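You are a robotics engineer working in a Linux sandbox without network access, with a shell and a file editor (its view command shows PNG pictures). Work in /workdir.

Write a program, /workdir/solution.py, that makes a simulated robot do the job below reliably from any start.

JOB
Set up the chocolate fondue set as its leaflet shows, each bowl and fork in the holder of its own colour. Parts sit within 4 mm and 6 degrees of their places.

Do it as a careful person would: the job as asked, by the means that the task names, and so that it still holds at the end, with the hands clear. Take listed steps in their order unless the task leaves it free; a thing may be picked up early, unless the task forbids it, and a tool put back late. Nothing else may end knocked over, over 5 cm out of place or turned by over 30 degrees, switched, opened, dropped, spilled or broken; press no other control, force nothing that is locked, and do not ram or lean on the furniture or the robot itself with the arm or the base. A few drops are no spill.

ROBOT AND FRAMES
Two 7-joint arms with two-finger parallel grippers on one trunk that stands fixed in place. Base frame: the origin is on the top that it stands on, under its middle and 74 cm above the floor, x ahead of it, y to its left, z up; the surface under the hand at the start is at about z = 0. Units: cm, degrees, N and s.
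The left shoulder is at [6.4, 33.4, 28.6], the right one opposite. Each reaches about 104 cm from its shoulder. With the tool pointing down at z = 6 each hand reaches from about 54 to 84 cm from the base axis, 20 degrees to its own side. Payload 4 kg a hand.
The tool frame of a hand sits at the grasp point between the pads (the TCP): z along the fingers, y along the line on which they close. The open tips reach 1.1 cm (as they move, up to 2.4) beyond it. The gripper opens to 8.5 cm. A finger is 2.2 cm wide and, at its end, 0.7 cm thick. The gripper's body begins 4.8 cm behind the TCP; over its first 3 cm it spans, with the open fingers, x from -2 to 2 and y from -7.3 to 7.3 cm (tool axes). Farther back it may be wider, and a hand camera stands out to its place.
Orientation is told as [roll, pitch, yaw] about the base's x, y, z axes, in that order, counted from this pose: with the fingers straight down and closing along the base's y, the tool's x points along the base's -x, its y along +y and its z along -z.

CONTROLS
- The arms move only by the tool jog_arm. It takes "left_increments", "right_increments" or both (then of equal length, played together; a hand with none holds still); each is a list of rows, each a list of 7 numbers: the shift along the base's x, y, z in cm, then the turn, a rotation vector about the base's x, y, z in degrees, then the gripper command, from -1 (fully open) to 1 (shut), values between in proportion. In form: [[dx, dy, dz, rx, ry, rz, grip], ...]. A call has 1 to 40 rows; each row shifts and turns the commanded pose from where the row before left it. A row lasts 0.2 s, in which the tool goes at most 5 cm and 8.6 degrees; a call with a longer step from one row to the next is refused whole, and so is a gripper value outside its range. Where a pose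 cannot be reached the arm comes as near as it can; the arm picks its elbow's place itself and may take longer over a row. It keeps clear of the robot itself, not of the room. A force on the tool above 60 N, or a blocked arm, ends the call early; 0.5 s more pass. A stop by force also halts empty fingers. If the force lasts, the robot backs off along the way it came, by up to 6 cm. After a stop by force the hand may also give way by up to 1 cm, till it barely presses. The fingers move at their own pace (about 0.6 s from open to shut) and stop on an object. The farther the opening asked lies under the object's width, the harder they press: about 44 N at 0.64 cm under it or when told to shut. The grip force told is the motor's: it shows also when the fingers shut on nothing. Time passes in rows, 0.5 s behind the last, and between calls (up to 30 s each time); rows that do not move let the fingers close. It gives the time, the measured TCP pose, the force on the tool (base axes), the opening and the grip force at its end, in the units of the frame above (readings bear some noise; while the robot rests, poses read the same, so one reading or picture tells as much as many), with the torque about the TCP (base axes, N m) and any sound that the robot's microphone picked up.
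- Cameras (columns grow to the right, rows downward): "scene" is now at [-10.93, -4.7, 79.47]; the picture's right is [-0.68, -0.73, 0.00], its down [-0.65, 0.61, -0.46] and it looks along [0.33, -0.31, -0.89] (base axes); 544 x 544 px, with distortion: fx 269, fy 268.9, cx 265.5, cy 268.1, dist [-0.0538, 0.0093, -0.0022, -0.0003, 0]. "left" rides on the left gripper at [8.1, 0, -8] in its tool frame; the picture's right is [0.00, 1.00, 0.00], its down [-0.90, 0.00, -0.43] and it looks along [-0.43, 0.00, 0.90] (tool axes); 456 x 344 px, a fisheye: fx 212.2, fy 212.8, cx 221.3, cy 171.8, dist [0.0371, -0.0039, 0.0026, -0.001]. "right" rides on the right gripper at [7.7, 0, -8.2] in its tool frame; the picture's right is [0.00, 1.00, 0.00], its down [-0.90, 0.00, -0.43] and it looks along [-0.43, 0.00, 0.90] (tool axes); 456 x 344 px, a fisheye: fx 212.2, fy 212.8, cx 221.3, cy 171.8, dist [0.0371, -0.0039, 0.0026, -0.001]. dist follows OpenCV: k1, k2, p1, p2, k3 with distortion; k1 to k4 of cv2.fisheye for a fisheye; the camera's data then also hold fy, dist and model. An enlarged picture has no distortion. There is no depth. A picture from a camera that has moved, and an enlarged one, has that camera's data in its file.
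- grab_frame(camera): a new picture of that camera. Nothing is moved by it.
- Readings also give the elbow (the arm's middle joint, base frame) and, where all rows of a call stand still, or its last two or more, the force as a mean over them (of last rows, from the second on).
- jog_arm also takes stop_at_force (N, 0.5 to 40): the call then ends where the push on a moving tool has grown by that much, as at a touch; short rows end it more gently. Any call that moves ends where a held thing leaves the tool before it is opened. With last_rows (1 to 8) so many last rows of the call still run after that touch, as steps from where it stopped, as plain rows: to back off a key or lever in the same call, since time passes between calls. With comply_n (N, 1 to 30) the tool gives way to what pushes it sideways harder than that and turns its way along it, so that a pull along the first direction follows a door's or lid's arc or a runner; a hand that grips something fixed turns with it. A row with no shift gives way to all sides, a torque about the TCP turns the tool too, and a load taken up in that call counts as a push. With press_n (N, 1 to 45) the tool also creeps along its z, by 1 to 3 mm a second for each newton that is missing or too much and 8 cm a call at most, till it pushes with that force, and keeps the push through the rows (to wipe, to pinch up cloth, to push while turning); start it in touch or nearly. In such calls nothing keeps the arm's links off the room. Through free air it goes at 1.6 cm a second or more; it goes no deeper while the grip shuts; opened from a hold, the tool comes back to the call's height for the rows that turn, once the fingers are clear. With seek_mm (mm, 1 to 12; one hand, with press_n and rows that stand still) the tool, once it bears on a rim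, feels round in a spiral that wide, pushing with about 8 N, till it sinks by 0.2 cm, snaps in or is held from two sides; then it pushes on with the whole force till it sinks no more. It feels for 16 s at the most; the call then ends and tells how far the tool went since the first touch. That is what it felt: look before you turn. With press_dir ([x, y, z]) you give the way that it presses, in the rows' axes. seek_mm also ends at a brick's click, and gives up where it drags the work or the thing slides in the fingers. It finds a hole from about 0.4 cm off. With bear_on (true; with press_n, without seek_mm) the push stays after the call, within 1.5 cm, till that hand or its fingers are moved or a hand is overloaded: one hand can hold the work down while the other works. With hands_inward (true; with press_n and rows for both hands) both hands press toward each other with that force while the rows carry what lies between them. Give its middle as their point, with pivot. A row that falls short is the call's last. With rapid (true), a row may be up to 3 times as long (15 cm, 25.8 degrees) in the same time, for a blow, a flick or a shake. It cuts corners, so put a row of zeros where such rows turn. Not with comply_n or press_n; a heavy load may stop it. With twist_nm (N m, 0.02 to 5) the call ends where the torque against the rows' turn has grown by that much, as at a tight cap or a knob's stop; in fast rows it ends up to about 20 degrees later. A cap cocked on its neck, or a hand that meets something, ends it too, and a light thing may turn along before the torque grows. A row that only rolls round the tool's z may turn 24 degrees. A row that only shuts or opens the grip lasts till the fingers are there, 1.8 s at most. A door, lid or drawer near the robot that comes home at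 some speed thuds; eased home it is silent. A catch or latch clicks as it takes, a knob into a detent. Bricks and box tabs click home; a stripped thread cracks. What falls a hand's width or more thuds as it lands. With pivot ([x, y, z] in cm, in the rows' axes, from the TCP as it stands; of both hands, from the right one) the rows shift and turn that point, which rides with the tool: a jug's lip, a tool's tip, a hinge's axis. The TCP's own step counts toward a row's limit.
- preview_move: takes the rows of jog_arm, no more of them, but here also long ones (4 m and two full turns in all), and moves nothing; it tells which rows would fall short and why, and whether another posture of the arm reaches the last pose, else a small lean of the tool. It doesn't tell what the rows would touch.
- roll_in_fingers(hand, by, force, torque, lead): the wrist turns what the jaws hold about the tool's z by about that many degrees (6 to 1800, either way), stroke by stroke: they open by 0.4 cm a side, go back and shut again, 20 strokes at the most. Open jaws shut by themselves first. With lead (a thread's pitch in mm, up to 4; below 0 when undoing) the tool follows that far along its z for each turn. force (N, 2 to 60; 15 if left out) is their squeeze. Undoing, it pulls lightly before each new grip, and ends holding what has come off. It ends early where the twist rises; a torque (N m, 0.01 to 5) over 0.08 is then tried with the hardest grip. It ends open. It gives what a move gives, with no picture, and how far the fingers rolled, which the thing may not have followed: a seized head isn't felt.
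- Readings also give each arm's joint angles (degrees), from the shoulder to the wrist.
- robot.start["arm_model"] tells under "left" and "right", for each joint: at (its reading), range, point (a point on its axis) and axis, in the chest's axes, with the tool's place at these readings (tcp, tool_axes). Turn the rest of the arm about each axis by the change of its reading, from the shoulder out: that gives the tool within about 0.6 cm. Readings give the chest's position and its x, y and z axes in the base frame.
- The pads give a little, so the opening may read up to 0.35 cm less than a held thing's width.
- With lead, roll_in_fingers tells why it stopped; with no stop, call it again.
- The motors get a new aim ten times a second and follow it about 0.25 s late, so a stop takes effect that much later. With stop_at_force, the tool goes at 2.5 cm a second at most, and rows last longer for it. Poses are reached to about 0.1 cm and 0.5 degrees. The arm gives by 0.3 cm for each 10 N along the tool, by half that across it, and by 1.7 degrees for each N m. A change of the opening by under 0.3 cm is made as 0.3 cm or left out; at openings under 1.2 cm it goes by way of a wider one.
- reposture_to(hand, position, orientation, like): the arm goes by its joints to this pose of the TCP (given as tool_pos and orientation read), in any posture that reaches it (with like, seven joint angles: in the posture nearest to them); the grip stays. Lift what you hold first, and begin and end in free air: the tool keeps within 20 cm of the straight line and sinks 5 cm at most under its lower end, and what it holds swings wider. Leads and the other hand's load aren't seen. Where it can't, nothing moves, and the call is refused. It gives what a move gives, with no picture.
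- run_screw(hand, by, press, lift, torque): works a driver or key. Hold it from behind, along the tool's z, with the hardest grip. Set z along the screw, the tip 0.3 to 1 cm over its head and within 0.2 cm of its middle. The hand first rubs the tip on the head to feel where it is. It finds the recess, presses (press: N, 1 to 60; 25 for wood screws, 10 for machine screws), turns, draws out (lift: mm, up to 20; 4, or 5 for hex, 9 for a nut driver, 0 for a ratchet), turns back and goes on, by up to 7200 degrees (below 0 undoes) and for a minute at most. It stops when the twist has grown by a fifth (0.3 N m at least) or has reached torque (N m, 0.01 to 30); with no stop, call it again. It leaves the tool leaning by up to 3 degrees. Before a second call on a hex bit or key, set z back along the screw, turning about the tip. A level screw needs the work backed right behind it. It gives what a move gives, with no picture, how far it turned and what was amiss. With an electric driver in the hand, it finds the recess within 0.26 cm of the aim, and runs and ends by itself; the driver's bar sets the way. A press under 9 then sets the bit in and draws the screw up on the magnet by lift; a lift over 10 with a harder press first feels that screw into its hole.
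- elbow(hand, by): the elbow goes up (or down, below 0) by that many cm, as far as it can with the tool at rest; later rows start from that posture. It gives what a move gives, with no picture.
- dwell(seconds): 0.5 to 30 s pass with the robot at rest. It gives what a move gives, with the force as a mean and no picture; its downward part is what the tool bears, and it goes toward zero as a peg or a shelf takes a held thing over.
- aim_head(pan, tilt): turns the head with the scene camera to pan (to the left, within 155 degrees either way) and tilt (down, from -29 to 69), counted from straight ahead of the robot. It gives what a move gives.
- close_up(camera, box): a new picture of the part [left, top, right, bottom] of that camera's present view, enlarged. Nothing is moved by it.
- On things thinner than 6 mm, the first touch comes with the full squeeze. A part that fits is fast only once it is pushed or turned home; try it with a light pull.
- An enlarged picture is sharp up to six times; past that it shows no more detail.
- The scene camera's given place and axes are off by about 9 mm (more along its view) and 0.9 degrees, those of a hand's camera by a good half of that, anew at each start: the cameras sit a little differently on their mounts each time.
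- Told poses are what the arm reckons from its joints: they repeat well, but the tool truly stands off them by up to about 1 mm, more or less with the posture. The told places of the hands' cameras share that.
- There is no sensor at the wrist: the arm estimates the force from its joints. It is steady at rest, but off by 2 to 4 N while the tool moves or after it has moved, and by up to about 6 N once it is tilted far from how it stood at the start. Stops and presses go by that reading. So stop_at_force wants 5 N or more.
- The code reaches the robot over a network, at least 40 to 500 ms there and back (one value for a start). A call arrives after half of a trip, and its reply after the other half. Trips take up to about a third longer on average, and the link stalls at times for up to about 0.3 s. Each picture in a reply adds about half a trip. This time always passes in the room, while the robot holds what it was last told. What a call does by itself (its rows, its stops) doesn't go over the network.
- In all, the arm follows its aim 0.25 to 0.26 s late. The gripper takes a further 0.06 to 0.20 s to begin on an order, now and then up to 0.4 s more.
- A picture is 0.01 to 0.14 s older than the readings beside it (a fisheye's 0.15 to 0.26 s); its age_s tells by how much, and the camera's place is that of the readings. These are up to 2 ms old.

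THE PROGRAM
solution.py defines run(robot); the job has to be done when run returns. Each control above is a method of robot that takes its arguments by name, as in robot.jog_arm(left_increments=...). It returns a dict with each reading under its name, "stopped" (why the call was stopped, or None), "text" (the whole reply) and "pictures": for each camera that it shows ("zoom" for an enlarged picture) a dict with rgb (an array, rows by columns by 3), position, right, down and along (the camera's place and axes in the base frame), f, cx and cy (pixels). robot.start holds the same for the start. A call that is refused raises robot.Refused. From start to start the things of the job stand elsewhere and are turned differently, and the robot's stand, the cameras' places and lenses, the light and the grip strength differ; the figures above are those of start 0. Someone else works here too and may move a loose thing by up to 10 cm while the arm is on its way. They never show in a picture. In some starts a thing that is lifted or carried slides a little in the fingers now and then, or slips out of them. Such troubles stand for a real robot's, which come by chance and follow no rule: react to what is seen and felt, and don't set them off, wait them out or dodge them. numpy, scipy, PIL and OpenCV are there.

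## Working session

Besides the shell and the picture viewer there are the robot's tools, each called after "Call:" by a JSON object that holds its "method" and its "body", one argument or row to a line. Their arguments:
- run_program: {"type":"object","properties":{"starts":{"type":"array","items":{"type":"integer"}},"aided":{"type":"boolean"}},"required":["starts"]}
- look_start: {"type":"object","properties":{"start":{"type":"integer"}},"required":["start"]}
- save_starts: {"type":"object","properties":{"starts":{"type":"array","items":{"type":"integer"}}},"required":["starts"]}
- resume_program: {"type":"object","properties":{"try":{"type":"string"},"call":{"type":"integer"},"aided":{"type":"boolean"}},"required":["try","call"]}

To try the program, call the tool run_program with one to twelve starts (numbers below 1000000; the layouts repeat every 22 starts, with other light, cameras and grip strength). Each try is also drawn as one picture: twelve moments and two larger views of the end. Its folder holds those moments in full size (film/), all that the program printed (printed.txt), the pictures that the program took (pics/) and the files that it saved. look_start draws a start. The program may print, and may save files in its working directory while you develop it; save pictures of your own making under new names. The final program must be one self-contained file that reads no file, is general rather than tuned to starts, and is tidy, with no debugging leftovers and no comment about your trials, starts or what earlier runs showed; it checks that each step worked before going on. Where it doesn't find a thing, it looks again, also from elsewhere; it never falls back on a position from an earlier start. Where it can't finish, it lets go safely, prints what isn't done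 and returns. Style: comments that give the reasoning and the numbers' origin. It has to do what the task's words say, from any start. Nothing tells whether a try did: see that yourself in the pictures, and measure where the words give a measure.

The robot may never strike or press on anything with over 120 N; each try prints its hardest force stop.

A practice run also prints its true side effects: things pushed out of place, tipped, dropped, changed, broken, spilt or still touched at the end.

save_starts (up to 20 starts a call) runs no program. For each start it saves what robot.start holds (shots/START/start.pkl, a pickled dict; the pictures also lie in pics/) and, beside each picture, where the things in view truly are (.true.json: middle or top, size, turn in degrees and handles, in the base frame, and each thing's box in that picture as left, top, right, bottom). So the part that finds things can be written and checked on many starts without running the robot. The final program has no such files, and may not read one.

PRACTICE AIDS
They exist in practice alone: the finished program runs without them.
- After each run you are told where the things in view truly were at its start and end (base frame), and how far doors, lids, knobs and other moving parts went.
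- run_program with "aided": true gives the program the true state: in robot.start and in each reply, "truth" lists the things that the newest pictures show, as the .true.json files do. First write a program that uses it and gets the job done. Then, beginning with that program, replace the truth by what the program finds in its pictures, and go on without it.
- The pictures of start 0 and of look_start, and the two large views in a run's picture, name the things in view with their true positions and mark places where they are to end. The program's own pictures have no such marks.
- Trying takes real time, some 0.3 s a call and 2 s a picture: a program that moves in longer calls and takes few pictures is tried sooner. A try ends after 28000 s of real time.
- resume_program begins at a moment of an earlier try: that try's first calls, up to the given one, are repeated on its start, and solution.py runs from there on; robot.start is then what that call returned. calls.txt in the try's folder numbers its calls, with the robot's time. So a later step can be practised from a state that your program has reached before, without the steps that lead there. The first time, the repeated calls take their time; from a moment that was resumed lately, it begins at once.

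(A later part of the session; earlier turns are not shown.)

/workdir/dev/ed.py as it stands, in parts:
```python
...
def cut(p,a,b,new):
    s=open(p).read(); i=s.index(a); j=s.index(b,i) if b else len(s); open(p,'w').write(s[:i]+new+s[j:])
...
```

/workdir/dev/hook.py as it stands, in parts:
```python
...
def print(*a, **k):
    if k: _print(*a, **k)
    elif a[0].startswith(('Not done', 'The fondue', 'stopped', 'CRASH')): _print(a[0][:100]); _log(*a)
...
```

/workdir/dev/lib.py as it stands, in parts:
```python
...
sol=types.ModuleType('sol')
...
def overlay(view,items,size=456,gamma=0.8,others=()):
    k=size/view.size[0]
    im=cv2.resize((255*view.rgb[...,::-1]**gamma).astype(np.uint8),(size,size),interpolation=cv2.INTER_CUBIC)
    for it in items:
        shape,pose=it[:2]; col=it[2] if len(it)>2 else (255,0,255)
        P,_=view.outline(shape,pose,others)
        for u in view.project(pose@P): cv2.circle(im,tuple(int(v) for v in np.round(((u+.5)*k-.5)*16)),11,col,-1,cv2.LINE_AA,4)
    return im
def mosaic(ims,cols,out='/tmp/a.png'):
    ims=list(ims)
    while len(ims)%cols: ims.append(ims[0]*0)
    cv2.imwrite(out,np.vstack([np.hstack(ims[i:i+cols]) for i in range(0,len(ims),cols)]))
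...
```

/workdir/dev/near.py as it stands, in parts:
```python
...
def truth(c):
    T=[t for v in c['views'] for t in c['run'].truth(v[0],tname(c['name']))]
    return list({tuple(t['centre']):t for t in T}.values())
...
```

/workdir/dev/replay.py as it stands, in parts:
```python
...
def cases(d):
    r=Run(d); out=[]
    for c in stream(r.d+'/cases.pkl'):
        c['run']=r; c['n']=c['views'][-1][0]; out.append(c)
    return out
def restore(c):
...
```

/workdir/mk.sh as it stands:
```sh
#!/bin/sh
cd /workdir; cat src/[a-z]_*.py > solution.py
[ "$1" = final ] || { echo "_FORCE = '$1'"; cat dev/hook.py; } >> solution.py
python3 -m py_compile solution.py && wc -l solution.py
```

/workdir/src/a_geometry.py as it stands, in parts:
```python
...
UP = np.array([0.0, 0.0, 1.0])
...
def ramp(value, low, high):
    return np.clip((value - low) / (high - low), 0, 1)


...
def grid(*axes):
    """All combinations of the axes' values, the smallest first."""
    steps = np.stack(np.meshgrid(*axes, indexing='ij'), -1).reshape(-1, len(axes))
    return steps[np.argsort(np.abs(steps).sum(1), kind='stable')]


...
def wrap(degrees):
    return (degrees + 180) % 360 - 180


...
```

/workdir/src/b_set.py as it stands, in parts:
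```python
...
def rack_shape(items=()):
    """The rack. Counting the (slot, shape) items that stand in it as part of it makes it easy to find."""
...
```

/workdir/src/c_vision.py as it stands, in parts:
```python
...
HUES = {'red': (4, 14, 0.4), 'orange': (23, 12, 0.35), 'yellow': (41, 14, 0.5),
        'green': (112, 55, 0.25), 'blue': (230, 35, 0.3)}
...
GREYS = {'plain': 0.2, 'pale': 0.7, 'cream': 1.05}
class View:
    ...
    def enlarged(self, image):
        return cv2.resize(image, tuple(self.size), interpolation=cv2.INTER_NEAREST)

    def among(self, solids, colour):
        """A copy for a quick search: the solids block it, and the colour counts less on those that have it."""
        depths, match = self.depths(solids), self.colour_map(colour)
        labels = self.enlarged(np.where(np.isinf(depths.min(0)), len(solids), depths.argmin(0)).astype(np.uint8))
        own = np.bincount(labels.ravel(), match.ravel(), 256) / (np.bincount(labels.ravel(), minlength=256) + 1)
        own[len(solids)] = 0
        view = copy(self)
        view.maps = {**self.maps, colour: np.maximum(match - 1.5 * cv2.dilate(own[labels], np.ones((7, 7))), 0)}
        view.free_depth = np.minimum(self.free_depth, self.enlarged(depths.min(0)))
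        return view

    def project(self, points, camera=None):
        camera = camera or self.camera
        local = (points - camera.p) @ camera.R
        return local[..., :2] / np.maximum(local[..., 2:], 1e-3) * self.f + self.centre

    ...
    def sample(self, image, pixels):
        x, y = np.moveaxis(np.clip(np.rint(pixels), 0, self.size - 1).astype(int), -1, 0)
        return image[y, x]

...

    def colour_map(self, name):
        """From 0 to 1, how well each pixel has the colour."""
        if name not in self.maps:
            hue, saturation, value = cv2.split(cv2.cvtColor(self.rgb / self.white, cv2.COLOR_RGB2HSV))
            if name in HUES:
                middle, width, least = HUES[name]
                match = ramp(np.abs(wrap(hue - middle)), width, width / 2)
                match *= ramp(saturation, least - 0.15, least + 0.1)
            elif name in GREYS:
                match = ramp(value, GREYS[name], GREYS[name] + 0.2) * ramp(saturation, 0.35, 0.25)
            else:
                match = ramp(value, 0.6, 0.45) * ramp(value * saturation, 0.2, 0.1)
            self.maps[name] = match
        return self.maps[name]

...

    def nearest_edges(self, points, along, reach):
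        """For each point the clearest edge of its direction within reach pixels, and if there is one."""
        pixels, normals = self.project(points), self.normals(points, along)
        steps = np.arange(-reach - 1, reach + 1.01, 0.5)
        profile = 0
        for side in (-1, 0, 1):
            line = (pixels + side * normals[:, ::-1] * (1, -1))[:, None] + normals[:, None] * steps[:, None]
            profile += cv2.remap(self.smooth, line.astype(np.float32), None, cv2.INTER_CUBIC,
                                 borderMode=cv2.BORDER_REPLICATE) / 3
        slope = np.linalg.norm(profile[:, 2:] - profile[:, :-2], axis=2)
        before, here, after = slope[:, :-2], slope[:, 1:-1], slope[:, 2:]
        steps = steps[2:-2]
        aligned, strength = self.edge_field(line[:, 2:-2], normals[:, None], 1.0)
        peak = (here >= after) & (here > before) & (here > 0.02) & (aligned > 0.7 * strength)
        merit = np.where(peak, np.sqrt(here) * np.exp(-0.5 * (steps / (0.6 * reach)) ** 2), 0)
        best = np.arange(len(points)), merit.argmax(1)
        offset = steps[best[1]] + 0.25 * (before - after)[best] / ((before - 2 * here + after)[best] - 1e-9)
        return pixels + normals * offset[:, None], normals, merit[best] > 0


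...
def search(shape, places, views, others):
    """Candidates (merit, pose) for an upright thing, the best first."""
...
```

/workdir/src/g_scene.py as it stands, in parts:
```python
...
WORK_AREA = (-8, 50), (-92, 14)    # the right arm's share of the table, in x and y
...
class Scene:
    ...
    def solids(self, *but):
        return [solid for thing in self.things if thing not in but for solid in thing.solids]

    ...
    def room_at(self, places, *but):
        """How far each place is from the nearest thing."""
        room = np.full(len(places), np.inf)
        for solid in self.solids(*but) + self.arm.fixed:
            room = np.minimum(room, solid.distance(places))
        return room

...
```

```bash
cd /workdir; cat /tmp/nv.py; echo ------; cat /tmp/sf.py; echo ------; cat dev/near.py; echo -----; cat dev/replay.py; echo ----; cat dev/reg.py; ls runs; cat dev/ed.py
```

```text
import sys;sys.path.insert(0,'/workdir/dev')
from near import *
def uniq(F):
    U=[]
    for m,p in F:
        if all(np.linalg.norm(p.p-q.p)>3 for _,q in U): U.append((m,p))
    return U
for d in sys.argv[2:]:
    for c in firsts(d,sys.argv[1]):
        if any(x['centre'][2]<-9 for x in truth(c)): continue
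        j,t,V=restore(c); O=j.solids(t); places=grid(*(np.arange(*e,0.5) for e in c['args'][0]),np.arange(0.6,18,0.8))
        F=uniq(search_fallen(t.shape,places,V,O))
        if not F: print(d,c['n'],c['name'],'nothing'); continue
        t.pose=F[0][1]; N=near_views(c,j)
        G=uniq(search_fallen(t.shape,places[np.linalg.norm(places-t.middle,axis=1)<4],N,O))
        p,sh=locate(t.shape,(G or F)[0][1],N,O,ROUGHLY_KNOWN,Pose(t.middle))
        print(d[9:],c['n'],c['name'],'FAR',*['%.2f %s'%(m,judge(c,t,q)) for m,q in F[:2]],'NEAR',*['%.2f %s'%(m,judge(c,t,q)) for m,q in G[:2]],'LOC %.2f'%sh,judge(c,t,p),flush=True)
------
import sys;sys.path.insert(0,'/workdir/dev')
from replay import *
NAMES={'pot':'fondue pot','lid':'fondue pot lid'}
def tname(n):
    n=NAMES.get(n,n).replace(' bowl',' dip bowl').replace(' fork',' fondue fork')
    return 'stand leg' if n.startswith('leg') else n
L={'015_start2':[47,95,143,179,270,318,349,385,489,537,585,639,725,773,922,989,1086,1116,1290],'015_start7':[47,95,143,175,211,470,508,574,622,670,725,756,910,946,1249,1297,1333,1640],'017_start10':[369,405,438,457],'017_start11':[330]}
if len(sys.argv)>2: L={d:None for d in sys.argv[2:]}
for d,ns in L.items():
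    for c in cases(d):
        if c['kind']!='find_fallen' or ns and c['n'] not in ns or not re.search(sys.argv[1],c['name']+' %d'%c['n']): continue
        T=[t for v in c['views'] for t in c['run'].truth(v[0],tname(c['name']))]
        T=list({tuple(t['centre']):t for t in T}.values())
        j,t,V=restore(c); t0=time.time()
        places=grid(*(np.arange(*e,0.5) for e in c['args'][0]),np.arange(0.6,18,0.8))
        F=search_fallen(t.shape,places,V,j.solids(t)); h=max(s.pose.p[2]+s.half[2] for s in t.shape.solids)/2
        def e(p):
            if not T: return '?%s'%(p@(h*UP)).round(0)
            x=min(T,key=lambda x:np.linalg.norm(p@(h*UP)-x['centre'])); dist=np.linalg.norm(p@(h*UP)-x['centre']); dt=angle_between(p.axis,UP)-x['tilt']
            return 'ok%.1f/%.0f'%(dist,dt) if dist<1 else 'X%s'%(p@(h*UP)).round(0)
        U=[]
        for m,p in F:
            if all(np.linalg.norm(p.p-q.p)>1 for _,q in U): U.append((m,p))
        print(d[9:],c['n'],c['name'],len(V),'%.0fs'%(time.time()-t0),' '.join('%.2f %s'%(m,e(p)) for m,p in U[:3]),flush=True)
------
"dev: the far and near views of each recorded search"
import sys;sys.path.insert(0,'/workdir/dev')
from replay import *
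NAMES={'pot':'fondue pot','lid':'fondue pot lid'}
def tname(n):
    n=NAMES.get(n,n).replace(' bowl',' dip bowl').replace(' fork',' fondue fork')
    return 'stand leg' if n.startswith('leg') else n
def near_views(c,j,count=2):
    r=c['run']; ns=[n for n in range(c['n']+1,min(c['n']+20,len(r.calls))) if r.calls[n][0]=='close_up'][:count]; V=[]
    for n in ns:
        v=r.view(n); v.white=c['white']; V.append(v)
    return V
def truth(c):
    T=[t for v in c['views'] for t in c['run'].truth(v[0],tname(c['name']))]
    return list({tuple(t['centre']):t for t in T}.values())
def judge(c,t,p):
    h=max(s.pose.p[2]+s.half[2] for s in t.shape.solids)/2; T=truth(c); m=p@(h*UP)
    if not T: return '?%s'%m.round(0)
    x=min(T,key=lambda x:np.linalg.norm(m-x['centre'])); d=np.linalg.norm(m-x['centre'])
    return 'ok%.1f/%.0f'%(d,angle_between(p.axis,UP)-x['tilt']) if d<1 else 'X%s'%m.round(0)
def firsts(d,pat='.'):
    "the first search after each drop or set-aside"
    last=None
    for c in cases(d):
        if c['kind']=='find_fallen' and len(c['views'])<=3 and re.search(pat,c['name']+' %d'%c['n']): yield c
-----
"dev: rebuild views from a run's recording"
import sys;sys.path.insert(0,'/workdir/dev')
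from lib import *
import re
def stream(path):
    f=open(path,'rb')
    while True:
        try: yield pickle.load(f)
        except EOFError: return
class Run:
    def __init__(s,d):
        s.d=d=glob.glob('/workdir/runs/%s*'%d)[0]; s.calls=list(stream(d+'/rec.pkl')); st=s.calls[0][2]
        m=re.search(r'seat \[(.*?)\] \[(.*?)\]',open(d+'/log.txt').read())
        s.seat=Pose([float(x) for x in m[1].split()],turn(*[float(x) for x in m[2].split()]))
        s.mount=tool_pose(st).inverse()@camera_pose(st['pictures']['right'])
    def view(s,n):
        pic=s.calls[n][2]['pictures']['zoom']; told=camera_pose(pic); tool=told@s.mount.inverse()
        w=[c[2]['right_grip_width'] for c in s.calls[:n+1] if 'right_grip_width' in c[2]][-1]
        return View(pic,told@s.seat,tool,[tool@x.grown(.2) for x in finger_solids(w)],np.ones(3,'f')*.6)
    def truth(s,n,name): return [t for t in s.calls[n][2].get('truth',[]) if t['name']==name]
class Player:
    "plays a recording back to the program, as long as it makes the same calls"
    class Refused(Exception): pass
    def __init__(s,d): s.run=Run(d); s.start=s.run.calls[0][2]; s.n=0
    def __getattr__(s,name):
        def call(**k):
            s.n+=1
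            if s.n>=len(s.run.calls) or s.run.calls[s.n][0]!=name: raise EOFError((s.n,name))
            return s.run.calls[s.n][2]
        return call
def P_(t): return None if t is None else Pose(*t)
def cases(d):
    r=Run(d); out=[]
    for c in stream(r.d+'/cases.pkl'):
        c['run']=r; c['n']=c['views'][-1][0]; out.append(c)
    return out
def restore(c):
    r=c['run']; p=Player.__new__(Player); p.run=r; p.start=r.calls[0][2]; j=Job(p); j.arm.white=c['white']; j.arm.seat=r.seat
    for t in j.things: t.pose=P_(c['poses'].get(t.name))
    if 'slots' in c:
        for q in j.parts: q.slot=q.slot if q.name in c['slots'] else None; q.rest=P_(c['rests'][q.name])
        j.unknown,=[Solid(P_(a),h,k) for a,h,k in c['unknown']]
    V=[View(r.calls[n][2]['pictures']['zoom'],P_(cam),P_(tool),[Solid(P_(a),h,k) for a,h,k in scr],c['white']) for n,scr,cam,tool in c['views']]
    thing=[t for t in j.things if t.name==c['name']][0]
    if c['kind']=='measure_load': j.load=thing; j.held=P_(c['held']); j.grip=Grip(None,c['width'],0,0,None)
    return j,thing,V
----
"regression: redo the recorded measurements, summarise by part and kind"
import sys;sys.path.insert(0,'/workdir/dev')
from replay import *
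from collections import defaultdict
NAMES={'pot':'fondue pot','lid':'fondue pot lid','board':'fondue board'}
def err(c,t):
    n=t.name; n=NAMES.get(n,n).replace(' bowl',' dip bowl').replace(' fork',' fondue fork')
    if n.startswith('leg'): n='stand leg'
    T=c['run'].truth(c['n'],n)
    if not T: return np.nan
    mid=t.pose@np.array([2.35 if n=='fondue pot' else 0,0,T[0]['size'][2]/2])
    return min(np.linalg.norm(mid-x['centre']) for x in T)
R=defaultdict(list)
for d in sys.argv[2:]:
    for c in cases(d):
        if not re.search(sys.argv[1],c['name']) or c['kind'].startswith('find'): continue
        j,t,V=restore(c)
        if c['kind']=='measure_load':
            p0=V[0].tool@j.held; s=j.measure_load(V); k='hand'
        else:
            p0=t.pose; play=Play(*c['args'][0]); s=j.measure(t,V,play); k='seat' if play.search[0]==0.75 else 'look%d'%len(V)
        R[c['name'].split()[-1] if 'leg' not in c['name'] else 'leg',k].append((s,err(c,t),np.linalg.norm(t.pose.p-p0.p),angle_between(t.pose.axis,p0.axis)))
for k,v in sorted(R.items()):
    v=np.array(v); print('%-14s n %2d share min %.2f med %.2f | err med %.2f max %.2f | moved med %.2f max %.2f | turned max %.1f'%(' '.join(k),len(v),v[:,0].min(),np.median(v[:,0]),np.nanmedian(v[:,1]),np.nanmax(v[:,1]),np.median(v[:,2]),v[:,2].max(),v[:,3].max()))
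002_start1
003_start1
004_start1
005_start1
006_start1
007_start1
008_start1
009_start0
009_start11
009_start14
009_start15
009_start16
009_start17
009_start2
009_start4
009_start5
009_start7
010_start1
011_start1
012_start1
013_start0
013_start2
013_start3
013_start4
013_start5
013_start6
014_start0
014_start2
014_start3
014_start4
014_start5
014_start6
015_start2
015_start7
016_start2
017_start10
017_start11
017_start12
017_start7
017_start8
017_start9
018_start12
018_start7
018_start8
def sub(p,old,new,n=1):
    s=open(p).read(); assert s.count(old)>=1,(p,old); open(p,'w').write(s.replace(old,new) if n==0 else s.replace(old,new,n))
def cut(p,a,b,new):
    s=open(p).read(); i=s.index(a); j=s.index(b,i) if b else len(s); open(p,'w').write(s[:i]+new+s[j:])
A,B,C,D,E,F,G,J=['/workdir/src/'+n+'.py' for n in 'a_geometry b_set c_vision d_hand e_arm f_parts g_scene h_job'.split()]
H='/workdir/dev/hook.py'
```

```bash
cd /workdir; ./mk.sh '' ; head -30 dev/lib.py; (timeout 550 python3 /tmp/nv.py '.' 018_start7 018_start8 018_start12 > /tmp/o1.txt 2>&1 &  timeout 550 python3 /tmp/nv.py '.' 015_start2 015_start7 017_start10 017_start11 > /tmp/o2.txt 2>&1; wait); cat /tmp/o1.txt /tmp/o2.txt
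```

```text
1671 solution.py
"dev: load the sources as one namespace"
import glob,types,sys,pickle,json,time
sol=types.ModuleType('sol')
exec(compile(''.join(open(f).read() for f in sorted(glob.glob('/workdir/src/[a-z]_*.py'))),'sol','exec'),sol.__dict__)
globals().update({k:v for k,v in sol.__dict__.items() if not k.startswith('__')})
np.set_printoptions(precision=2,suppress=True,linewidth=170)
def overlay(view,items,size=456,gamma=0.8,others=()):
    k=size/view.size[0]
    im=cv2.resize((255*view.rgb[...,::-1]**gamma).astype(np.uint8),(size,size),interpolation=cv2.INTER_CUBIC)
    for it in items:
        shape,pose=it[:2]; col=it[2] if len(it)>2 else (255,0,255)
        P,_=view.outline(shape,pose,others)
        for u in view.project(pose@P): cv2.circle(im,tuple(int(v) for v in np.round(((u+.5)*k-.5)*16)),11,col,-1,cv2.LINE_AA,4)
    return im
def mosaic(ims,cols,out='/tmp/a.png'):
    ims=list(ims)
    while len(ims)%cols: ims.append(ims[0]*0)
    cv2.imwrite(out,np.vstack([np.hstack(ims[i:i+cols]) for i in range(0,len(ims),cols)]))
def truth_pose(t):
    n=t['name']; c=np.array(t['centre'],float); yaw=t['yaw']
    p=np.r_[c[:2],t['foot_top_z'][0]]
    if n=='fondue pot': return Pose(p,turn(z=yaw-90))@Pose((-2.35,0,0))
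    return Pose(p,turn(z=yaw-90))
7 167 blue bowl FAR 0.59 ok0.1/1 0.44 ok0.3/168 NEAR 0.27 ok0.1/0 0.13 ok0.3/174 LOC 0.96 ok0.1/0
7 318 blue fork FAR 0.33 ?[ 33. -19.   1.] 0.11 ?[ 42. -18.   0.] NEAR 0.25 ?[ 33. -18.   1.] 0.06 ?[ 42. -18.   0.] LOC 0.68 ?[ 33. -18.   1.]
7 505 blue fork FAR 0.31 ?[ 33. -19.   1.] 0.10 ?[ 42. -18.   1.] NEAR 0.24 ?[ 33. -18.   1.] 0.13 ?[ 42. -18.   0.] LOC 0.69 ?[ 33. -18.   1.]
7 907 yellow fork FAR 0.23 ok0.1/0 0.09 X[ 33. -11.   4.] NEAR 0.17 ok0.1/1 0.09 X[41. -7.  0.] LOC 0.64 ok0.1/1
7 1189 green fork FAR 0.24 ok0.1/-1 0.21 X[ 30. -41.   4.] NEAR 0.15 ok0.3/4 0.09 ok0.6/-10 LOC 0.58 ok0.3/4
7 1286 green fork FAR 0.23 X[ 31. -44.   7.] 0.22 X[ 30. -41.   5.] NEAR 0.14 ok0.3/4 0.09 X[ 30. -50.   1.] LOC 0.53 ok0.3/4
8 299 blue fork FAR 0.32 ?[28. -2.  0.] 0.16 ?[ 31. -11.   0.] NEAR 0.26 ?[28. -2.  0.] 0.14 ?[ 31. -11.   0.] LOC 0.71 ?[28. -2.  0.]
8 594 red fork FAR 0.28 ok0.3/-2 0.18 X[ 17. -19.   1.] NEAR 0.20 ok0.1/0 0.14 X[ 17. -19.   0.] LOC 0.62 ok0.1/0
8 799 yellow fork FAR 0.28 ok0.1/-0 0.17 X[ 13. -13.   1.] NEAR 0.23 ok0.1/2 0.12 X[ 13. -22.   3.] LOC 0.67 ok0.1/1
8 1016 green fork FAR 0.34 ok0.0/0 0.15 X[  2. -11.   5.] NEAR 0.19 ok0.1/1 0.09 X[ -6. -14.   1.] LOC 0.60 ok0.1/0
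12 46 burner cup FAR 0.46 ok0.4/5 0.37 ok1.0/150 NEAR 0.19 ok0.2/2 0.06 ok1.0/169 LOC 0.91 ok0.2/1
12 326 blue fork FAR 0.30 ?[ 28. -20.   1.] 0.21 ?[ 28. -20.   2.] NEAR 0.22 ?[ 28. -20.   1.] 0.10 ?[ 35. -25.   1.] LOC 0.60 ?[ 28. -20.   1.]
12 385 blue fork FAR 0.32 ?[ 30. -80.   1.] 0.15 ?[ 28. -82.   6.] NEAR 0.22 ?[ 30. -80.   1.] 0.14 ?[ 27. -82.   7.] LOC 0.61 ?[ 30. -80.   1.]
12 863 yellow fork FAR 0.04 X[  0. -45.   5.] 0.01 X[ 13. -20.  17.] NEAR 0.00 X[ -1. -42.   9.] 0.00 X[  0. -42.   7.] LOC 0.16 X[ -1. -42.   9.]
12 1028 yellow fork FAR 0.04 X[ -5. -27.   7.] 0.03 X[ -3. -49.   4.] NEAR 0.04 X[ -1. -23.   9.] 0.02 X[  0. -23.   8.] LOC 0.73 X[ -1. -23.  10.]
12 1087 green fork FAR 0.31 ok0.3/-2 0.08 X[ 31. -18.   2.] NEAR 0.20 ok0.1/0 0.10 X[ 31. -17.   1.] LOC 0.63 ok0.1/-0
12 1202 green fork FAR 0.25 ok0.1/-1 0.16 X[ 23. -18.   3.] NEAR 0.20 ok0.1/-1 0.11 X[ 31. -17.   1.] LOC 0.67 ok0.1/-0
2 47 burner cup FAR 0.61 ok0.1/13 0.43 X[ 32. -73.   2.] NEAR 0.17 ok0.1/2 LOC 0.70 ok0.1/3
2 95 tea light FAR 0.53 ok0.0/6 NEAR 0.15 ok0.1/1 LOC 0.82 ok0.1/1
2 143 leg 1 FAR 0.08 X[ 12. -37.   3.] 0.07 X[ 12. -38.   3.] NEAR 0.02 X[ 11. -36.   2.] 0.02 X[ 12. -34.   2.] LOC 0.40 X[ 11. -36.   2.]
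2 197 leg 1 FAR 0.27 ok0.5/-10 NEAR 0.15 X[ 21. -36.   1.] 0.12 X[ 21. -36.   1.] LOC 0.72 X[ 21. -36.   1.]
2 215 leg 1 FAR 0.34 ok0.5/7 0.28 ok0.5/-9 NEAR 0.12 X[ 21. -36.   1.] 0.10 ok0.5/6 LOC 0.74 X[ 21. -36.   1.]
2 239 leg 1 FAR 0.45 ok0.1/0 0.34 ok0.4/7 NEAR 0.14 ok0.1/0 0.13 X[ 21. -36.   1.] LOC 0.76 ok0.1/0
2 270 leg 2 FAR 0.53 ok0.2/0 0.42 ok0.1/180 NEAR 0.19 ok0.1/0 0.15 ok0.1/180 LOC 0.96 ok0.1/0
2 318 leg 3 FAR 0.36 ok0.3/-9 0.29 ok0.2/-15 NEAR 0.16 ok0.1/-16 0.15 ok0.1/-1 LOC 0.83 ok0.1/-16
2 349 leg 3 FAR 0.52 ok0.2/-1 0.43 ok0.3/-2 NEAR LOC 0.00 ok0.2/-1
2 403 leg 3 FAR 0.52 ok0.2/-1 0.42 ok0.3/-1 NEAR LOC 0.00 ok0.2/-1
2 489 blue bowl FAR 0.48 ok0.1/0 0.22 ok0.1/137 NEAR 0.15 ok0.1/-0 0.06 ok0.3/149 LOC 0.75 ok0.1/-0
2 537 red bowl FAR 0.45 ok0.2/1 0.19 ok0.4/180 NEAR 0.27 ok0.1/0 0.16 ok0.1/180 LOC 0.91 ok0.1/0
2 585 yellow bowl FAR 0.09 X[ 21. -42.   2.] 0.08 X[ 21. -42.   3.] NEAR LOC 0.37 X[ 22. -42.   1.]
2 603 yellow bowl FAR 0.05 X[ 21. -43.   4.] 0.00 X[  1. -45.   6.] NEAR LOC 0.39 X[ 21. -43.   4.]
2 655 yellow bowl FAR 0.38 ok0.2/1 0.21 ok0.6/15 NEAR 0.15 ok0.1/1 0.11 ok0.2/-0 LOC 0.59 ok0.1/1
2 674 yellow bowl FAR 0.37 ok0.2/1 0.34 ok0.1/-1 NEAR 0.14 ok0.1/1 0.10 ok0.1/-0 LOC 0.59 ok0.1/1
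2 725 green bowl FAR 0.53 ok0.2/1 0.39 ok0.2/167 NEAR 0.20 ok0.1/0 0.12 ok0.1/178 LOC 0.82 ok0.1/0
2 773 blue fork FAR 0.34 ?[ 31. -48.   2.] 0.15 ?[ 36. -56.   2.] NEAR 0.20 ?[ 31. -48.   2.] 0.10 ?[ 36. -56.   2.] LOC 0.59 ?[ 31. -48.   2.]
2 922 red fork FAR 0.33 ok0.2/1 0.13 X[ 39. -23.   0.] NEAR 0.23 ok0.2/0 0.10 X[ 39. -23.   0.] LOC 0.59 ok0.2/0
2 989 red fork FAR 0.30 ok0.2/-2 0.18 X[ 34. -65.   3.] NEAR 0.22 ok0.2/-3 0.09 X[ 34. -65.   3.] LOC 0.58 ok0.2/-3
2 1290 green fork FAR 0.27 ok0.2/1 0.10 X[ 42. -29.   0.] NEAR 0.18 ok0.2/-1 0.09 X[ 42. -29.   1.] LOC 0.60 ok0.2/-1
7 47 burner cup FAR 0.58 ok0.1/8 0.42 X[  8. -54.   2.] NEAR 0.21 ok0.1/1 LOC 0.87 ok0.1/1
7 95 tea light FAR 0.23 ok0.1/165 NEAR 0.08 ok0.1/166 LOC 0.74 ok0.1/166
7 143 leg 1 FAR 0.30 ok0.2/-1 0.24 ok0.3/-1 NEAR 0.20 ok0.1/0 0.17 ok0.2/-0 LOC 0.81 ok0.1/0
7 175 leg 1 FAR 0.52 ok0.0/-1 0.41 ok0.2/-2 NEAR LOC 0.00 ok0.0/-1
7 422 leg 2 FAR 0.08 X[ 11. -37.   1.] 0.04 X[ 11. -64.   2.] NEAR LOC 0.00 X[ 11. -37.   1.]
7 470 leg 3 FAR 0.46 ok0.2/-2 0.45 ok0.2/-7 NEAR 0.24 ok0.4/-2 0.24 ok0.1/-1 LOC 0.80 ok0.3/-2
7 508 leg 3 FAR 0.48 ok0.2/-0 0.39 ok0.2/1 NEAR 0.37 ok0.2/4 0.31 ok0.6/-4 LOC 1.00 ok0.2/1
7 526 leg 3 FAR 0.46 ok0.2/1 0.43 ok0.3/-2 NEAR 0.21 ok0.2/-1 0.20 ok0.2/-2 LOC 0.79 ok0.2/-1
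7 574 blue bowl FAR 0.42 ok0.1/2 0.25 ok0.3/177 NEAR 0.19 ok0.1/0 0.14 ok0.1/180 LOC 0.96 ok0.1/0
7 622 red bowl FAR 0.53 ok0.1/4 0.25 X[ 40. -49.   3.] NEAR 0.29 ok0.1/0 0.20 ok0.0/180 LOC 0.95 ok0.1/0
7 670 yellow bowl FAR 0.51 ok0.1/2 0.42 ok0.3/170 NEAR LOC 0.00 ok0.1/2
7 725 green bowl FAR 0.28 ok0.1/-0 0.27 ok0.1/-1 NEAR 0.15 ok0.1/2 0.13 ok0.1/-1 LOC 0.61 ok0.1/2
7 756 green bowl FAR 0.36 ok0.0/-1 0.05 X[ 33. -36.   3.] NEAR 0.13 ok0.1/-1 0.09 ok0.3/-0 LOC 0.61 ok0.0/-1
7 787 green bowl FAR 0.16 ok0.9/87 0.11 ok0.9/-85 NEAR 0.15 ok0.1/1 0.12 ok0.2/-0 LOC 0.66 ok0.1/1
7 818 green bowl FAR 0.32 ok0.2/-4 0.28 ok0.2/-1 NEAR 0.14 ok0.2/0 0.14 ok0.2/-4 LOC 0.66 ok0.2/0
7 910 blue fork FAR 0.26 ?[ 23. -59.   2.] 0.20 ?[ 22. -60.   5.] NEAR 0.20 ?[ 23. -59.   2.] 0.12 ?[ 22. -60.   5.] LOC 0.57 ?[ 23. -59.   2.]
7 1149 blue fork FAR 0.26 ?[ 23. -58.   9.] 0.02 ?[ 20. -55.   4.] NEAR 0.00 ?[ 21. -49.  10.] LOC 0.13 ?[ 21. -49.  10.]
7 1249 red fork FAR 0.30 ok0.2/2 0.18 X[ 42. -17.   6.] NEAR 0.24 ok0.1/1 0.13 X[ 48. -21.   0.] LOC 0.68 ok0.1/1
7 1640 green fork FAR 0.30 ok0.1/1 0.13 X[ 36. -36.   2.] NEAR 0.24 ok0.1/0 0.11 X[ 35. -31.   0.] LOC 0.70 ok0.1/0
7 1658 green fork FAR 0.28 ok0.1/1 0.12 X[ 36. -35.   3.] NEAR 0.24 ok0.1/0 0.12 X[ 35. -31.   0.] LOC 0.69 ok0.1/0
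7 1676 green fork FAR 0.31 ok0.1/1 0.11 X[ 36. -35.   3.] NEAR 0.23 ok0.1/-0 0.12 X[ 35. -31.   0.] LOC 0.68 ok0.1/-0
7 1694 green fork FAR 0.28 ok0.1/1 0.12 X[ 36. -35.   3.] NEAR 0.24 ok0.1/1 0.12 X[ 35. -31.   0.] LOC 0.70 ok0.1/1
10 369 green fork FAR 0.31 ok0.2/0 0.15 X[ 31. -26.   0.] NEAR 0.20 ok0.1/1 0.12 X[ 31. -26.   0.] LOC 0.66 ok0.1/1
10 387 green fork FAR 0.26 ok0.2/1 0.15 X[ 31. -26.   1.] NEAR 0.19 ok0.3/-1 0.11 X[ 31. -26.   1.] LOC 0.62 ok0.3/-1
10 405 green fork FAR 0.26 ok0.2/1 0.11 X[ 31. -27.   1.] NEAR 0.17 ok0.2/0 0.09 X[ 31. -26.   0.] LOC 0.70 ok0.2/0
10 457 green fork FAR 0.26 ok0.2/1 0.15 X[ 31. -26.   0.] NEAR 0.18 ok0.4/2 0.06 X[ 31. -27.   1.] LOC 0.58 ok0.2/0
10 509 green fork FAR 0.25 ok0.2/1 0.14 X[ 31. -26.   1.] NEAR 0.20 ok0.2/1 0.12 X[ 31. -26.   0.] LOC 0.65 ok0.2/1
10 527 green fork FAR 0.26 ok0.3/1 0.14 X[ 31. -27.   1.] NEAR 0.20 ok0.3/-1 0.12 X[ 31. -26.   0.] LOC 0.62 ok0.3/-1
10 545 green fork FAR 0.27 ok0.2/1 0.16 X[ 31. -26.   1.] NEAR 0.20 ok0.2/0 0.12 X[ 31. -26.   0.] LOC 0.63 ok0.1/1
11 330 red fork FAR 0.34 ok0.1/1 0.17 X[ 39. -31.   2.] NEAR 0.30 ok0.1/1 0.16 X[ 39. -31.   2.] LOC 0.75 ok0.1/1
```

```bash
cd /workdir; cat > /tmp/y.py <<'E'
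import sys;sys.path.insert(0,'/workdir/dev')
from near import *
for c in cases('018_start12'):
    if c['kind']=='find_fallen' and 'yellow' in c['name']:
        print(c['n'],len(c['views']),[(t['centre'],t['tilt']) for t in truth(c)],c['args'][0])
E
python3 /tmp/y.py; grep -n "yellow" runs/018_start12*/log.txt | grep -v "measure\|load" | head -40; cat runs/018_start12*/printed.txt | tail -40 | cut -c1-300
```

```text
863 3 [([16.5, -37.0, 2.2], 90)] [array([ 2.95, 42.95]), array([-49.93,  -9.93])]
886 8 [([16.5, -37.0, 2.2], 90)] ((-8, 50), (-92, 14))
913 13 [([16.5, -37.0, 2.2], 90)] ((-8, 50), (-92, 14))
933 5 [([16.5, -37.0, 2.2], 90)] ((-8, 50), (-92, 14))
962 10 [([16.5, -37.0, 2.2], 90)] ((-8, 50), (-92, 14))
983 5 [([16.5, -37.0, 2.2], 90)] ((-8, 50), (-92, 14))
1011 10 [([16.5, -37.0, 2.2], 90)] ((-8, 50), (-92, 14))
1028 3 [([16.5, -37.0, 2.2], 90)] [array([-8.  , 17.78]), array([-47.72,  -7.72])]
1047 8 [([16.5, -37.0, 2.2], 90)] ((-8, 50), (-92, 14))
1062 13 [([16.5, -37.0, 2.2], 90)] ((-8, 50), (-92, 14))
24:  find yellow bowl True [38.01 -4.46  0.  ] tilt 0.0 vs truth [-0.09  0.04  0.  ] tilt 0 foot 0.0 yaw 155 cpu 2.1
247:== yellow bowl #222 [38.01 -4.46  0.  ] tilt 0.0 cost 4.4 polar [ 45.06  40.33   4.17 -98.35] lean 30 slant 30 w 0.8 way [0. 0. 1.] cpu 1.6
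269:  SEAT yellow bowl True [ 0.04 -0.05  0.05  0.  ]
270:  PUT yellow bowl t=459
809:== yellow fork #841 [ 14.99 -14.54   0.8 ] tilt 0.0 cost 0.2 polar [20.68 64.06 15.6  -4.14] lean 10 slant 10 w 1.2 way [0. 0. 1.] cpu 0.4
839:  REFIND yellow fork False #870 None [([16.5, -37.0, 2.2], 90)] cpu 4.5
860:  REFIND yellow fork False #896 None [([16.5, -37.0, 2.2], 90)] cpu 8.4
874:  REFIND yellow fork False #913 None [([16.5, -37.0, 2.2], 90)] cpu 6.0
875:  !! Setback in look_for : the yellow fork was not found
900:  REFIND yellow fork False #947 None [([16.5, -37.0, 2.2], 90)] cpu 7.9
941:  REFIND yellow fork False #996 None [([16.5, -37.0, 2.2], 90)] cpu 7.0
967:  REFIND yellow fork False #1028 None [([16.5, -37.0, 2.2], 90)] cpu 2.1
981:  REFIND yellow fork False #1047 None [([16.5, -37.0, 2.2], 90)] cpu 4.4
993:  REFIND yellow fork False #1062 None [([16.5, -37.0, 2.2], 90)] cpu 7.3
994:  !! Setback in look_for : the yellow fork was not found
998:  !! GAVE UP yellow fork t=2066
1256:Not done: blue fork, red fork, yellow fork, green fork
Not done: blue fork, red fork, yellow fork, green fork
```

```bash
cd /workdir; cat > /tmp/y.py <<'E'
import sys;sys.path.insert(0,'/workdir/dev')
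from near import *
for c in cases('018_start12'):
    if c['kind']=='find_fallen' and c['n']==863:
        j,t,V=restore(c); ims=[]
        for v in V:
            u=v.project(np.array([16.5,-37,2.2])); im=overlay(v,[]); cv2.circle(im,tuple(int(x) for x in u*456/v.size[0]),5,(255,0,255)); ims.append(im)
        for v in V:
            m=v.among(j.solids(t),'yellow').colour_map('yellow'); ims.append(cv2.resize(cv2.cvtColor((m*255).astype(np.uint8),cv2.COLOR_GRAY2BGR),(456,456)))
        mosaic(ims,3)
E
python3 /tmp/y.py
```

```text
(no output)
```

View /tmp/a.png

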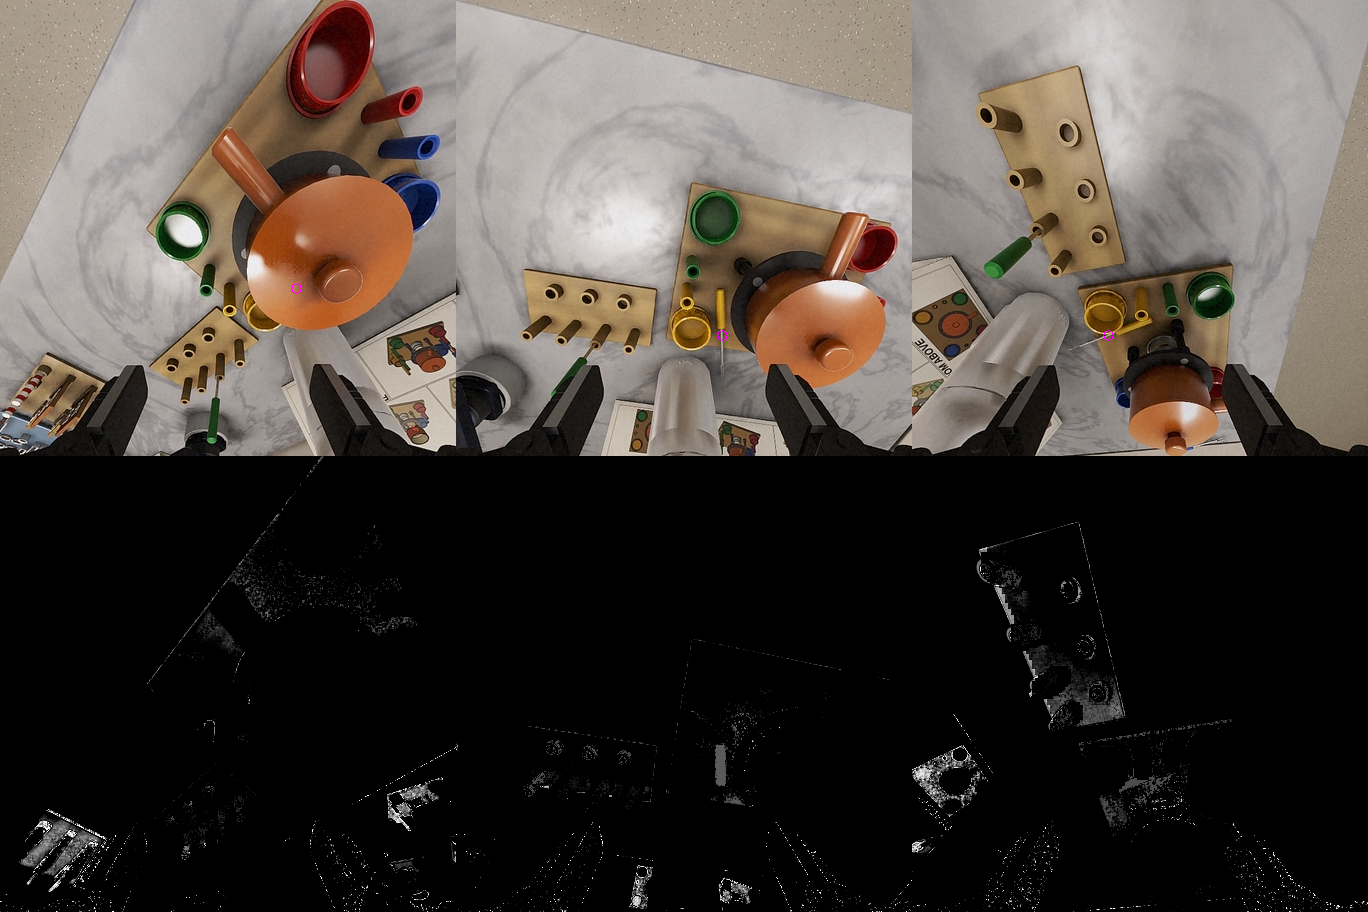

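```bash
cd /workdir; cat > /tmp/fs.py <<'E'
"regression of find_standing: merit of best and second for named things at various yellow levels"
import sys;sys.path.insert(0,'/workdir/dev')
from near import *
import lib
levels=[float(x) for x in sys.argv[2].split(',')]
for d in sys.argv[3:]:
    for c in cases(d):
        if c['kind']!='find_standing' or not re.search(sys.argv[1],c['name']): continue
        out=[]
        for L in levels:
            lib.sol.HUES['yellow']=(41,14,L)
            j,t,V=restore(c); area=c['args'][0] if c['args'] else WORK_AREA
            riders=j.riders(t); fam=[t]+[p for p,_ in riders]
            shape=rack_shape([(s,p.shape) for p,s in riders]) if t is j.rack else t.shape
            places=grid(*(np.arange(*e,0.4) for e in area),[0])
            F=search(shape,places[j.room_at(places+0.4*UP,*fam)>1],V,j.solids(*fam))
            U=[]
            for m,p in F:
                if all(np.linalg.norm(p.p-q.p)>2 for _,q in U): U.append((m,p))
            out.append(' '.join('%.2f'%m for m,p in U[:2])+' @%s'%(U[0][1].p[:2].round(1) if U else ''))
        print(d,c['n'],c['name'],' | '.join(out),flush=True)
E
(timeout 570 python3 /tmp/fs.py 'yellow|board|rack' 0.5,0.72 017_start7 017_start8 017_start9 017_start10 017_start11 017_start12 > /tmp/o1.txt 2>&1 &  timeout 570 python3 /tmp/fs.py 'yellow|board|rack' 0.5,0.72 014_start0 014_start2 014_start3 014_start4 014_start5 014_start6 > /tmp/o2.txt 2>&1; wait); cat /tmp/o1.txt /tmp/o2.txt
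```

```text
017_start7 16 board 0.57 0.07 @[ 25.  -46.4] | 0.51 @[ 25.  -46.4]
017_start7 26 rack 0.43 0.06 @[ 28.9 -16.5] | 0.43 0.05 @[ 28.9 -16.5]
017_start7 26 yellow bowl 0.64 0.08 @[41.1 -9. ] | 0.21 0.05 @[40.9 -8.9]
017_start8 16 board 0.42 0.05 @[ 24.5 -31. ] | 0.38 0.05 @[ 24.5 -31. ]
017_start8 25 rack 0.43 0.04 @[17.3 -5.6] | 0.43 0.02 @[17.3 -5.6]
017_start8 25 yellow bowl 0.67 0.08 @[36.9 -3.4] | 0.28 0.03 @[37.1 -3.4]
017_start9 16 board 0.53 0.05 @[ 26.4 -41.5] | 0.50 0.04 @[ 26.4 -41.5]
017_start9 26 rack 0.44 0.05 @[ 20.7 -16.9] | 0.44 0.04 @[ 20.7 -16.9]
017_start9 26 yellow bowl 0.67 0.06 @[ 32.1 -18. ] | 0.45 @[ 32.1 -18. ]
017_start10 16 board 0.39 0.05 @[ 25.4 -41.4] | 0.36 0.02 @[ 25.4 -41.4]
017_start10 26 rack 0.40 0.06 @[ 12.3 -14.8] | 0.41 0.05 @[ 12.4 -14.8]
017_start10 26 yellow bowl 0.54 0.08 @[ 39.6 -13.1] | 0.25 @[ 39.9 -13.3]
017_start11 16 board 0.21 0.05 @[ 29.  -39.5] | 0.19 0.04 @[ 29.2 -40. ]
017_start11 26 rack 0.31 0.08 @[ 17.2 -15.4] | 0.23 0.06 @[ 17.  -15.3]
017_start11 26 yellow bowl 0.71 @[ 33.3 -22.7] | 0.51 @[ 33.3 -22.7]
017_start11 48 board 0.64 0.05 @[ 33.4 -40.6] | 0.60 0.04 @[ 33.4 -40.6]
017_start12 16 board 0.75 0.06 @[ 25.  -41.3] | 0.71 0.02 @[ 25.  -41.3]
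017_start12 26 rack 0.44 0.10 @[ 19.3 -16.8] | 0.44 0.09 @[ 19.3 -16.8]
017_start12 26 yellow bowl 0.69 0.08 @[38.1 -4.4] | 0.29 @[38.1 -4.4]
017_start12 48 board 0.61 0.03 @[ 22.8 -43.5] | 0.57 0.03 @[ 22.8 -43.5]
```

```bash
cd /workdir; python3 - <<'E'
import sys; sys.path.insert(0,'dev')
from ed import *
cut(C,"    def among(self","    def project(",'''    def among(self, solids, colour):
        """A copy for a quick search: the solids block it, and the colour counts less on those that have it."""
        view, depths, match = copy(self), self.depths(solids), 0
        labels = self.enlarged(np.where(np.isinf(depths.min(0)), 0, 1 + depths.argmin(0)).astype(np.uint8))
        for purer in (0, 0.22):    # wood passes for yellow, but its saturation is that much lower
            share = self.colour_map(colour, purer)
            own = np.bincount(labels.ravel(), share.ravel()) / (np.bincount(labels.ravel()) + 1)
            match = np.maximum(match, share - 1.5 * cv2.dilate(own[labels] * (labels > 0), np.ones((7, 7))))
        view.maps = {**self.maps, colour: match}
        view.free_depth = np.minimum(self.free_depth, self.enlarged(depths.min(0)))
        return view

''')
cut(C,"    def colour_map(self","    def nearest_edges",'''    def colour_map(self, name, purer=0):
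        """From 0 to 1, how well each pixel has the colour."""
        hue, saturation, value = cv2.split(cv2.cvtColor(self.rgb / self.white, cv2.COLOR_RGB2HSV))
        if name in HUES:
            middle, width, least = HUES[name]
            return ramp(np.abs(wrap(hue - middle)), width, width / 2) * ramp(saturation - least - purer, -0.15, 0.1)
        if name in GREYS:
            return ramp(value, GREYS[name], GREYS[name] + 0.2) * ramp(saturation, 0.35, 0.25)
        return ramp(value, 0.6, 0.45) * ramp(value * saturation, 0.2, 0.1)

    def colour(self, name, pixels):
        if name not in self.maps:
            self.maps[name] = self.colour_map(name)
        return self.sample(self.maps[name], pixels)

''')
E
timeout 550 python3 /tmp/sf.py 'yellow' 018_start12 018_start7 018_start8 > /tmp/o1.txt 2>&1 &  timeout 550 python3 /tmp/sf.py 'yellow' > /tmp/o2.txt 2>&1; wait; cat /tmp/o1.txt /tmp/o2.txt
```

```text
12 863 yellow fork 3 3s 0.26 ok0.2/-0 0.22 ok0.2/-8 0.06 X[ 21. -34.  11.]
12 886 yellow fork 8 6s 0.24 ok0.2/-7 0.24 ok0.2/-0 0.11 X[ -6. -27.   5.]
12 913 yellow fork 13 8s 0.24 ok0.2/0 0.24 ok0.2/-7 0.15 X[ 21. -35.   4.]
12 933 yellow fork 5 3s 0.15 ok0.6/-7 0.07 X[ -2. -45.   7.] 0.07 X[ -1. -47.  10.]
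12 962 yellow fork 10 6s 0.14 ok0.4/0 0.10 ok0.9/-11 0.07 X[ 21. -35.   3.]
12 983 yellow fork 5 2s 0.14 ok0.2/1 0.13 X[ -1. -47.   9.] 0.12 X[ -3. -44.   8.]
12 1011 yellow fork 10 4s 0.13 ok0.4/-3 0.12 ok0.9/5 0.06 X[ 26. -34.   2.]
12 1028 yellow fork 3 2s 0.13 X[ 20. -38.   5.] 0.12 X[ 18. -42.  11.] 0.02 X[ -5. -33.   9.]
12 1047 yellow fork 8 4s 0.15 ok0.2/-2 0.09 X[ 25. -35.   2.] 0.04 X[ 23. -33.  10.]
12 1062 yellow fork 13 5s 0.22 ok0.1/0 0.15 ok0.5/3 0.09 X[ 25. -34.   2.]
7 907 yellow fork 3 2s 0.23 ok0.1/0 0.18 ok0.8/6 0.16 ok0.5/-3
7 929 yellow fork 8 3s 0.21 ok0.2/-2 0.10 X[ 33. -11.   3.] 0.10 X[ 33. -11.   3.]
7 953 yellow fork 13 5s 0.21 ok0.2/-2 0.10 X[ 33. -11.   3.] 0.10 X[ 33. -11.   3.]
7 979 yellow fork 5 2s 0.16 ok0.3/-1 0.13 ok0.3/5 0.11 ok0.7/-3
7 1002 yellow fork 10 4s 0.17 ok0.1/5 0.16 ok0.2/-3 0.06 X[41. -7.  0.]
7 1027 yellow fork 5 2s 0.15 ok0.2/3 0.13 ok0.8/-3 0.08 ok0.9/-1
7 1050 yellow fork 10 4s 0.14 ok0.5/3 0.11 ok0.4/-1 0.08 X[27. 13.  7.]
7 1076 yellow fork 5 3s 0.16 ok0.5/2 0.11 ok0.8/-3 0.05 X[41. -7.  0.]
7 1099 yellow fork 10 4s 0.16 ok0.3/0 0.08 X[35. -8.  6.] 0.05 X[41. -7.  1.]
7 1126 yellow fork 5 3s 0.15 ok0.3/5 0.14 ok0.1/-1 0.12 ok0.7/-2
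7 1150 yellow fork 10 4s 0.15 ok0.4/3 0.13 ok0.7/-3 0.12 ok0.4/-1
8 799 yellow fork 3 3s 0.28 ok0.1/-0 0.24 ok0.2/5 0.15 X[ 13. -21.   4.]
8 820 yellow fork 8 4s 0.27 ok0.1/0 0.26 ok0.1/6 0.14 X[ 13. -21.   4.]
8 843 yellow fork 13 6s 0.27 ok0.1/0 0.26 ok0.1/6 0.14 X[ 13. -21.   4.]
8 867 yellow fork 5 4s 0.15 ok0.3/1 0.10 X[ 12. -21.   2.] 0.09 X[ 12. -22.   2.]
8 890 yellow fork 10 5s 0.26 ok0.3/1 0.15 X[ 12. -13.   1.] 0.13 X[ 12. -22.   2.]
8 914 yellow fork 5 3s 0.16 X[ 12. -22.   3.] 0.15 ok0.3/1 0.09 X[ 15. -21.   4.]
8 938 yellow fork 10 5s 0.23 ok0.1/4 0.12 X[ 12. -22.   2.] 0.10 X[ 13. -13.   2.]
8 962 yellow fork 5 4s 0.17 ok0.5/1 0.15 ok0.2/-3 0.06 X[ 16. -14.   7.]
8 985 yellow fork 10 5s 0.27 ok0.3/1 0.13 X[ 13. -13.   2.] 0.10 X[ 13. -13.   2.]
2 585 yellow bowl 3 2s 0.15 X[ 22. -42.   3.] 0.14 X[ 21. -42.   2.] 0.12 X[ 22. -42.   3.]
2 639 yellow bowl 9 7s 0.30 X[  1. -76.   4.] 0.13 X[  2. -76.   4.] 0.13 X[  1. -76.   4.]
2 1086 yellow fork 3 1s 0.15 X[ -0. -29.  10.] 0.08 X[  2. -28.  12.] 0.06 X[  1. -28.  10.]
2 1116 yellow fork 9 5s 0.10 X[31.  6.  1.] 0.04 X[ -7. -32.   5.] 0.02 X[ -2. -45.  10.]
7 670 yellow bowl 3 3s 0.51 ok0.1/1 0.42 ok0.3/170
7 1297 yellow fork 3 2s 0.02 X[26. -9.  7.] 0.02 X[26. -4.  7.] 0.00 X[30. -7.  9.]
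7 1333 yellow fork 9 5s 0.06 X[30. 10.  5.] 0.03 X[ -7. -39.   4.] 0.03 X[ -4. -38.  11.]
```

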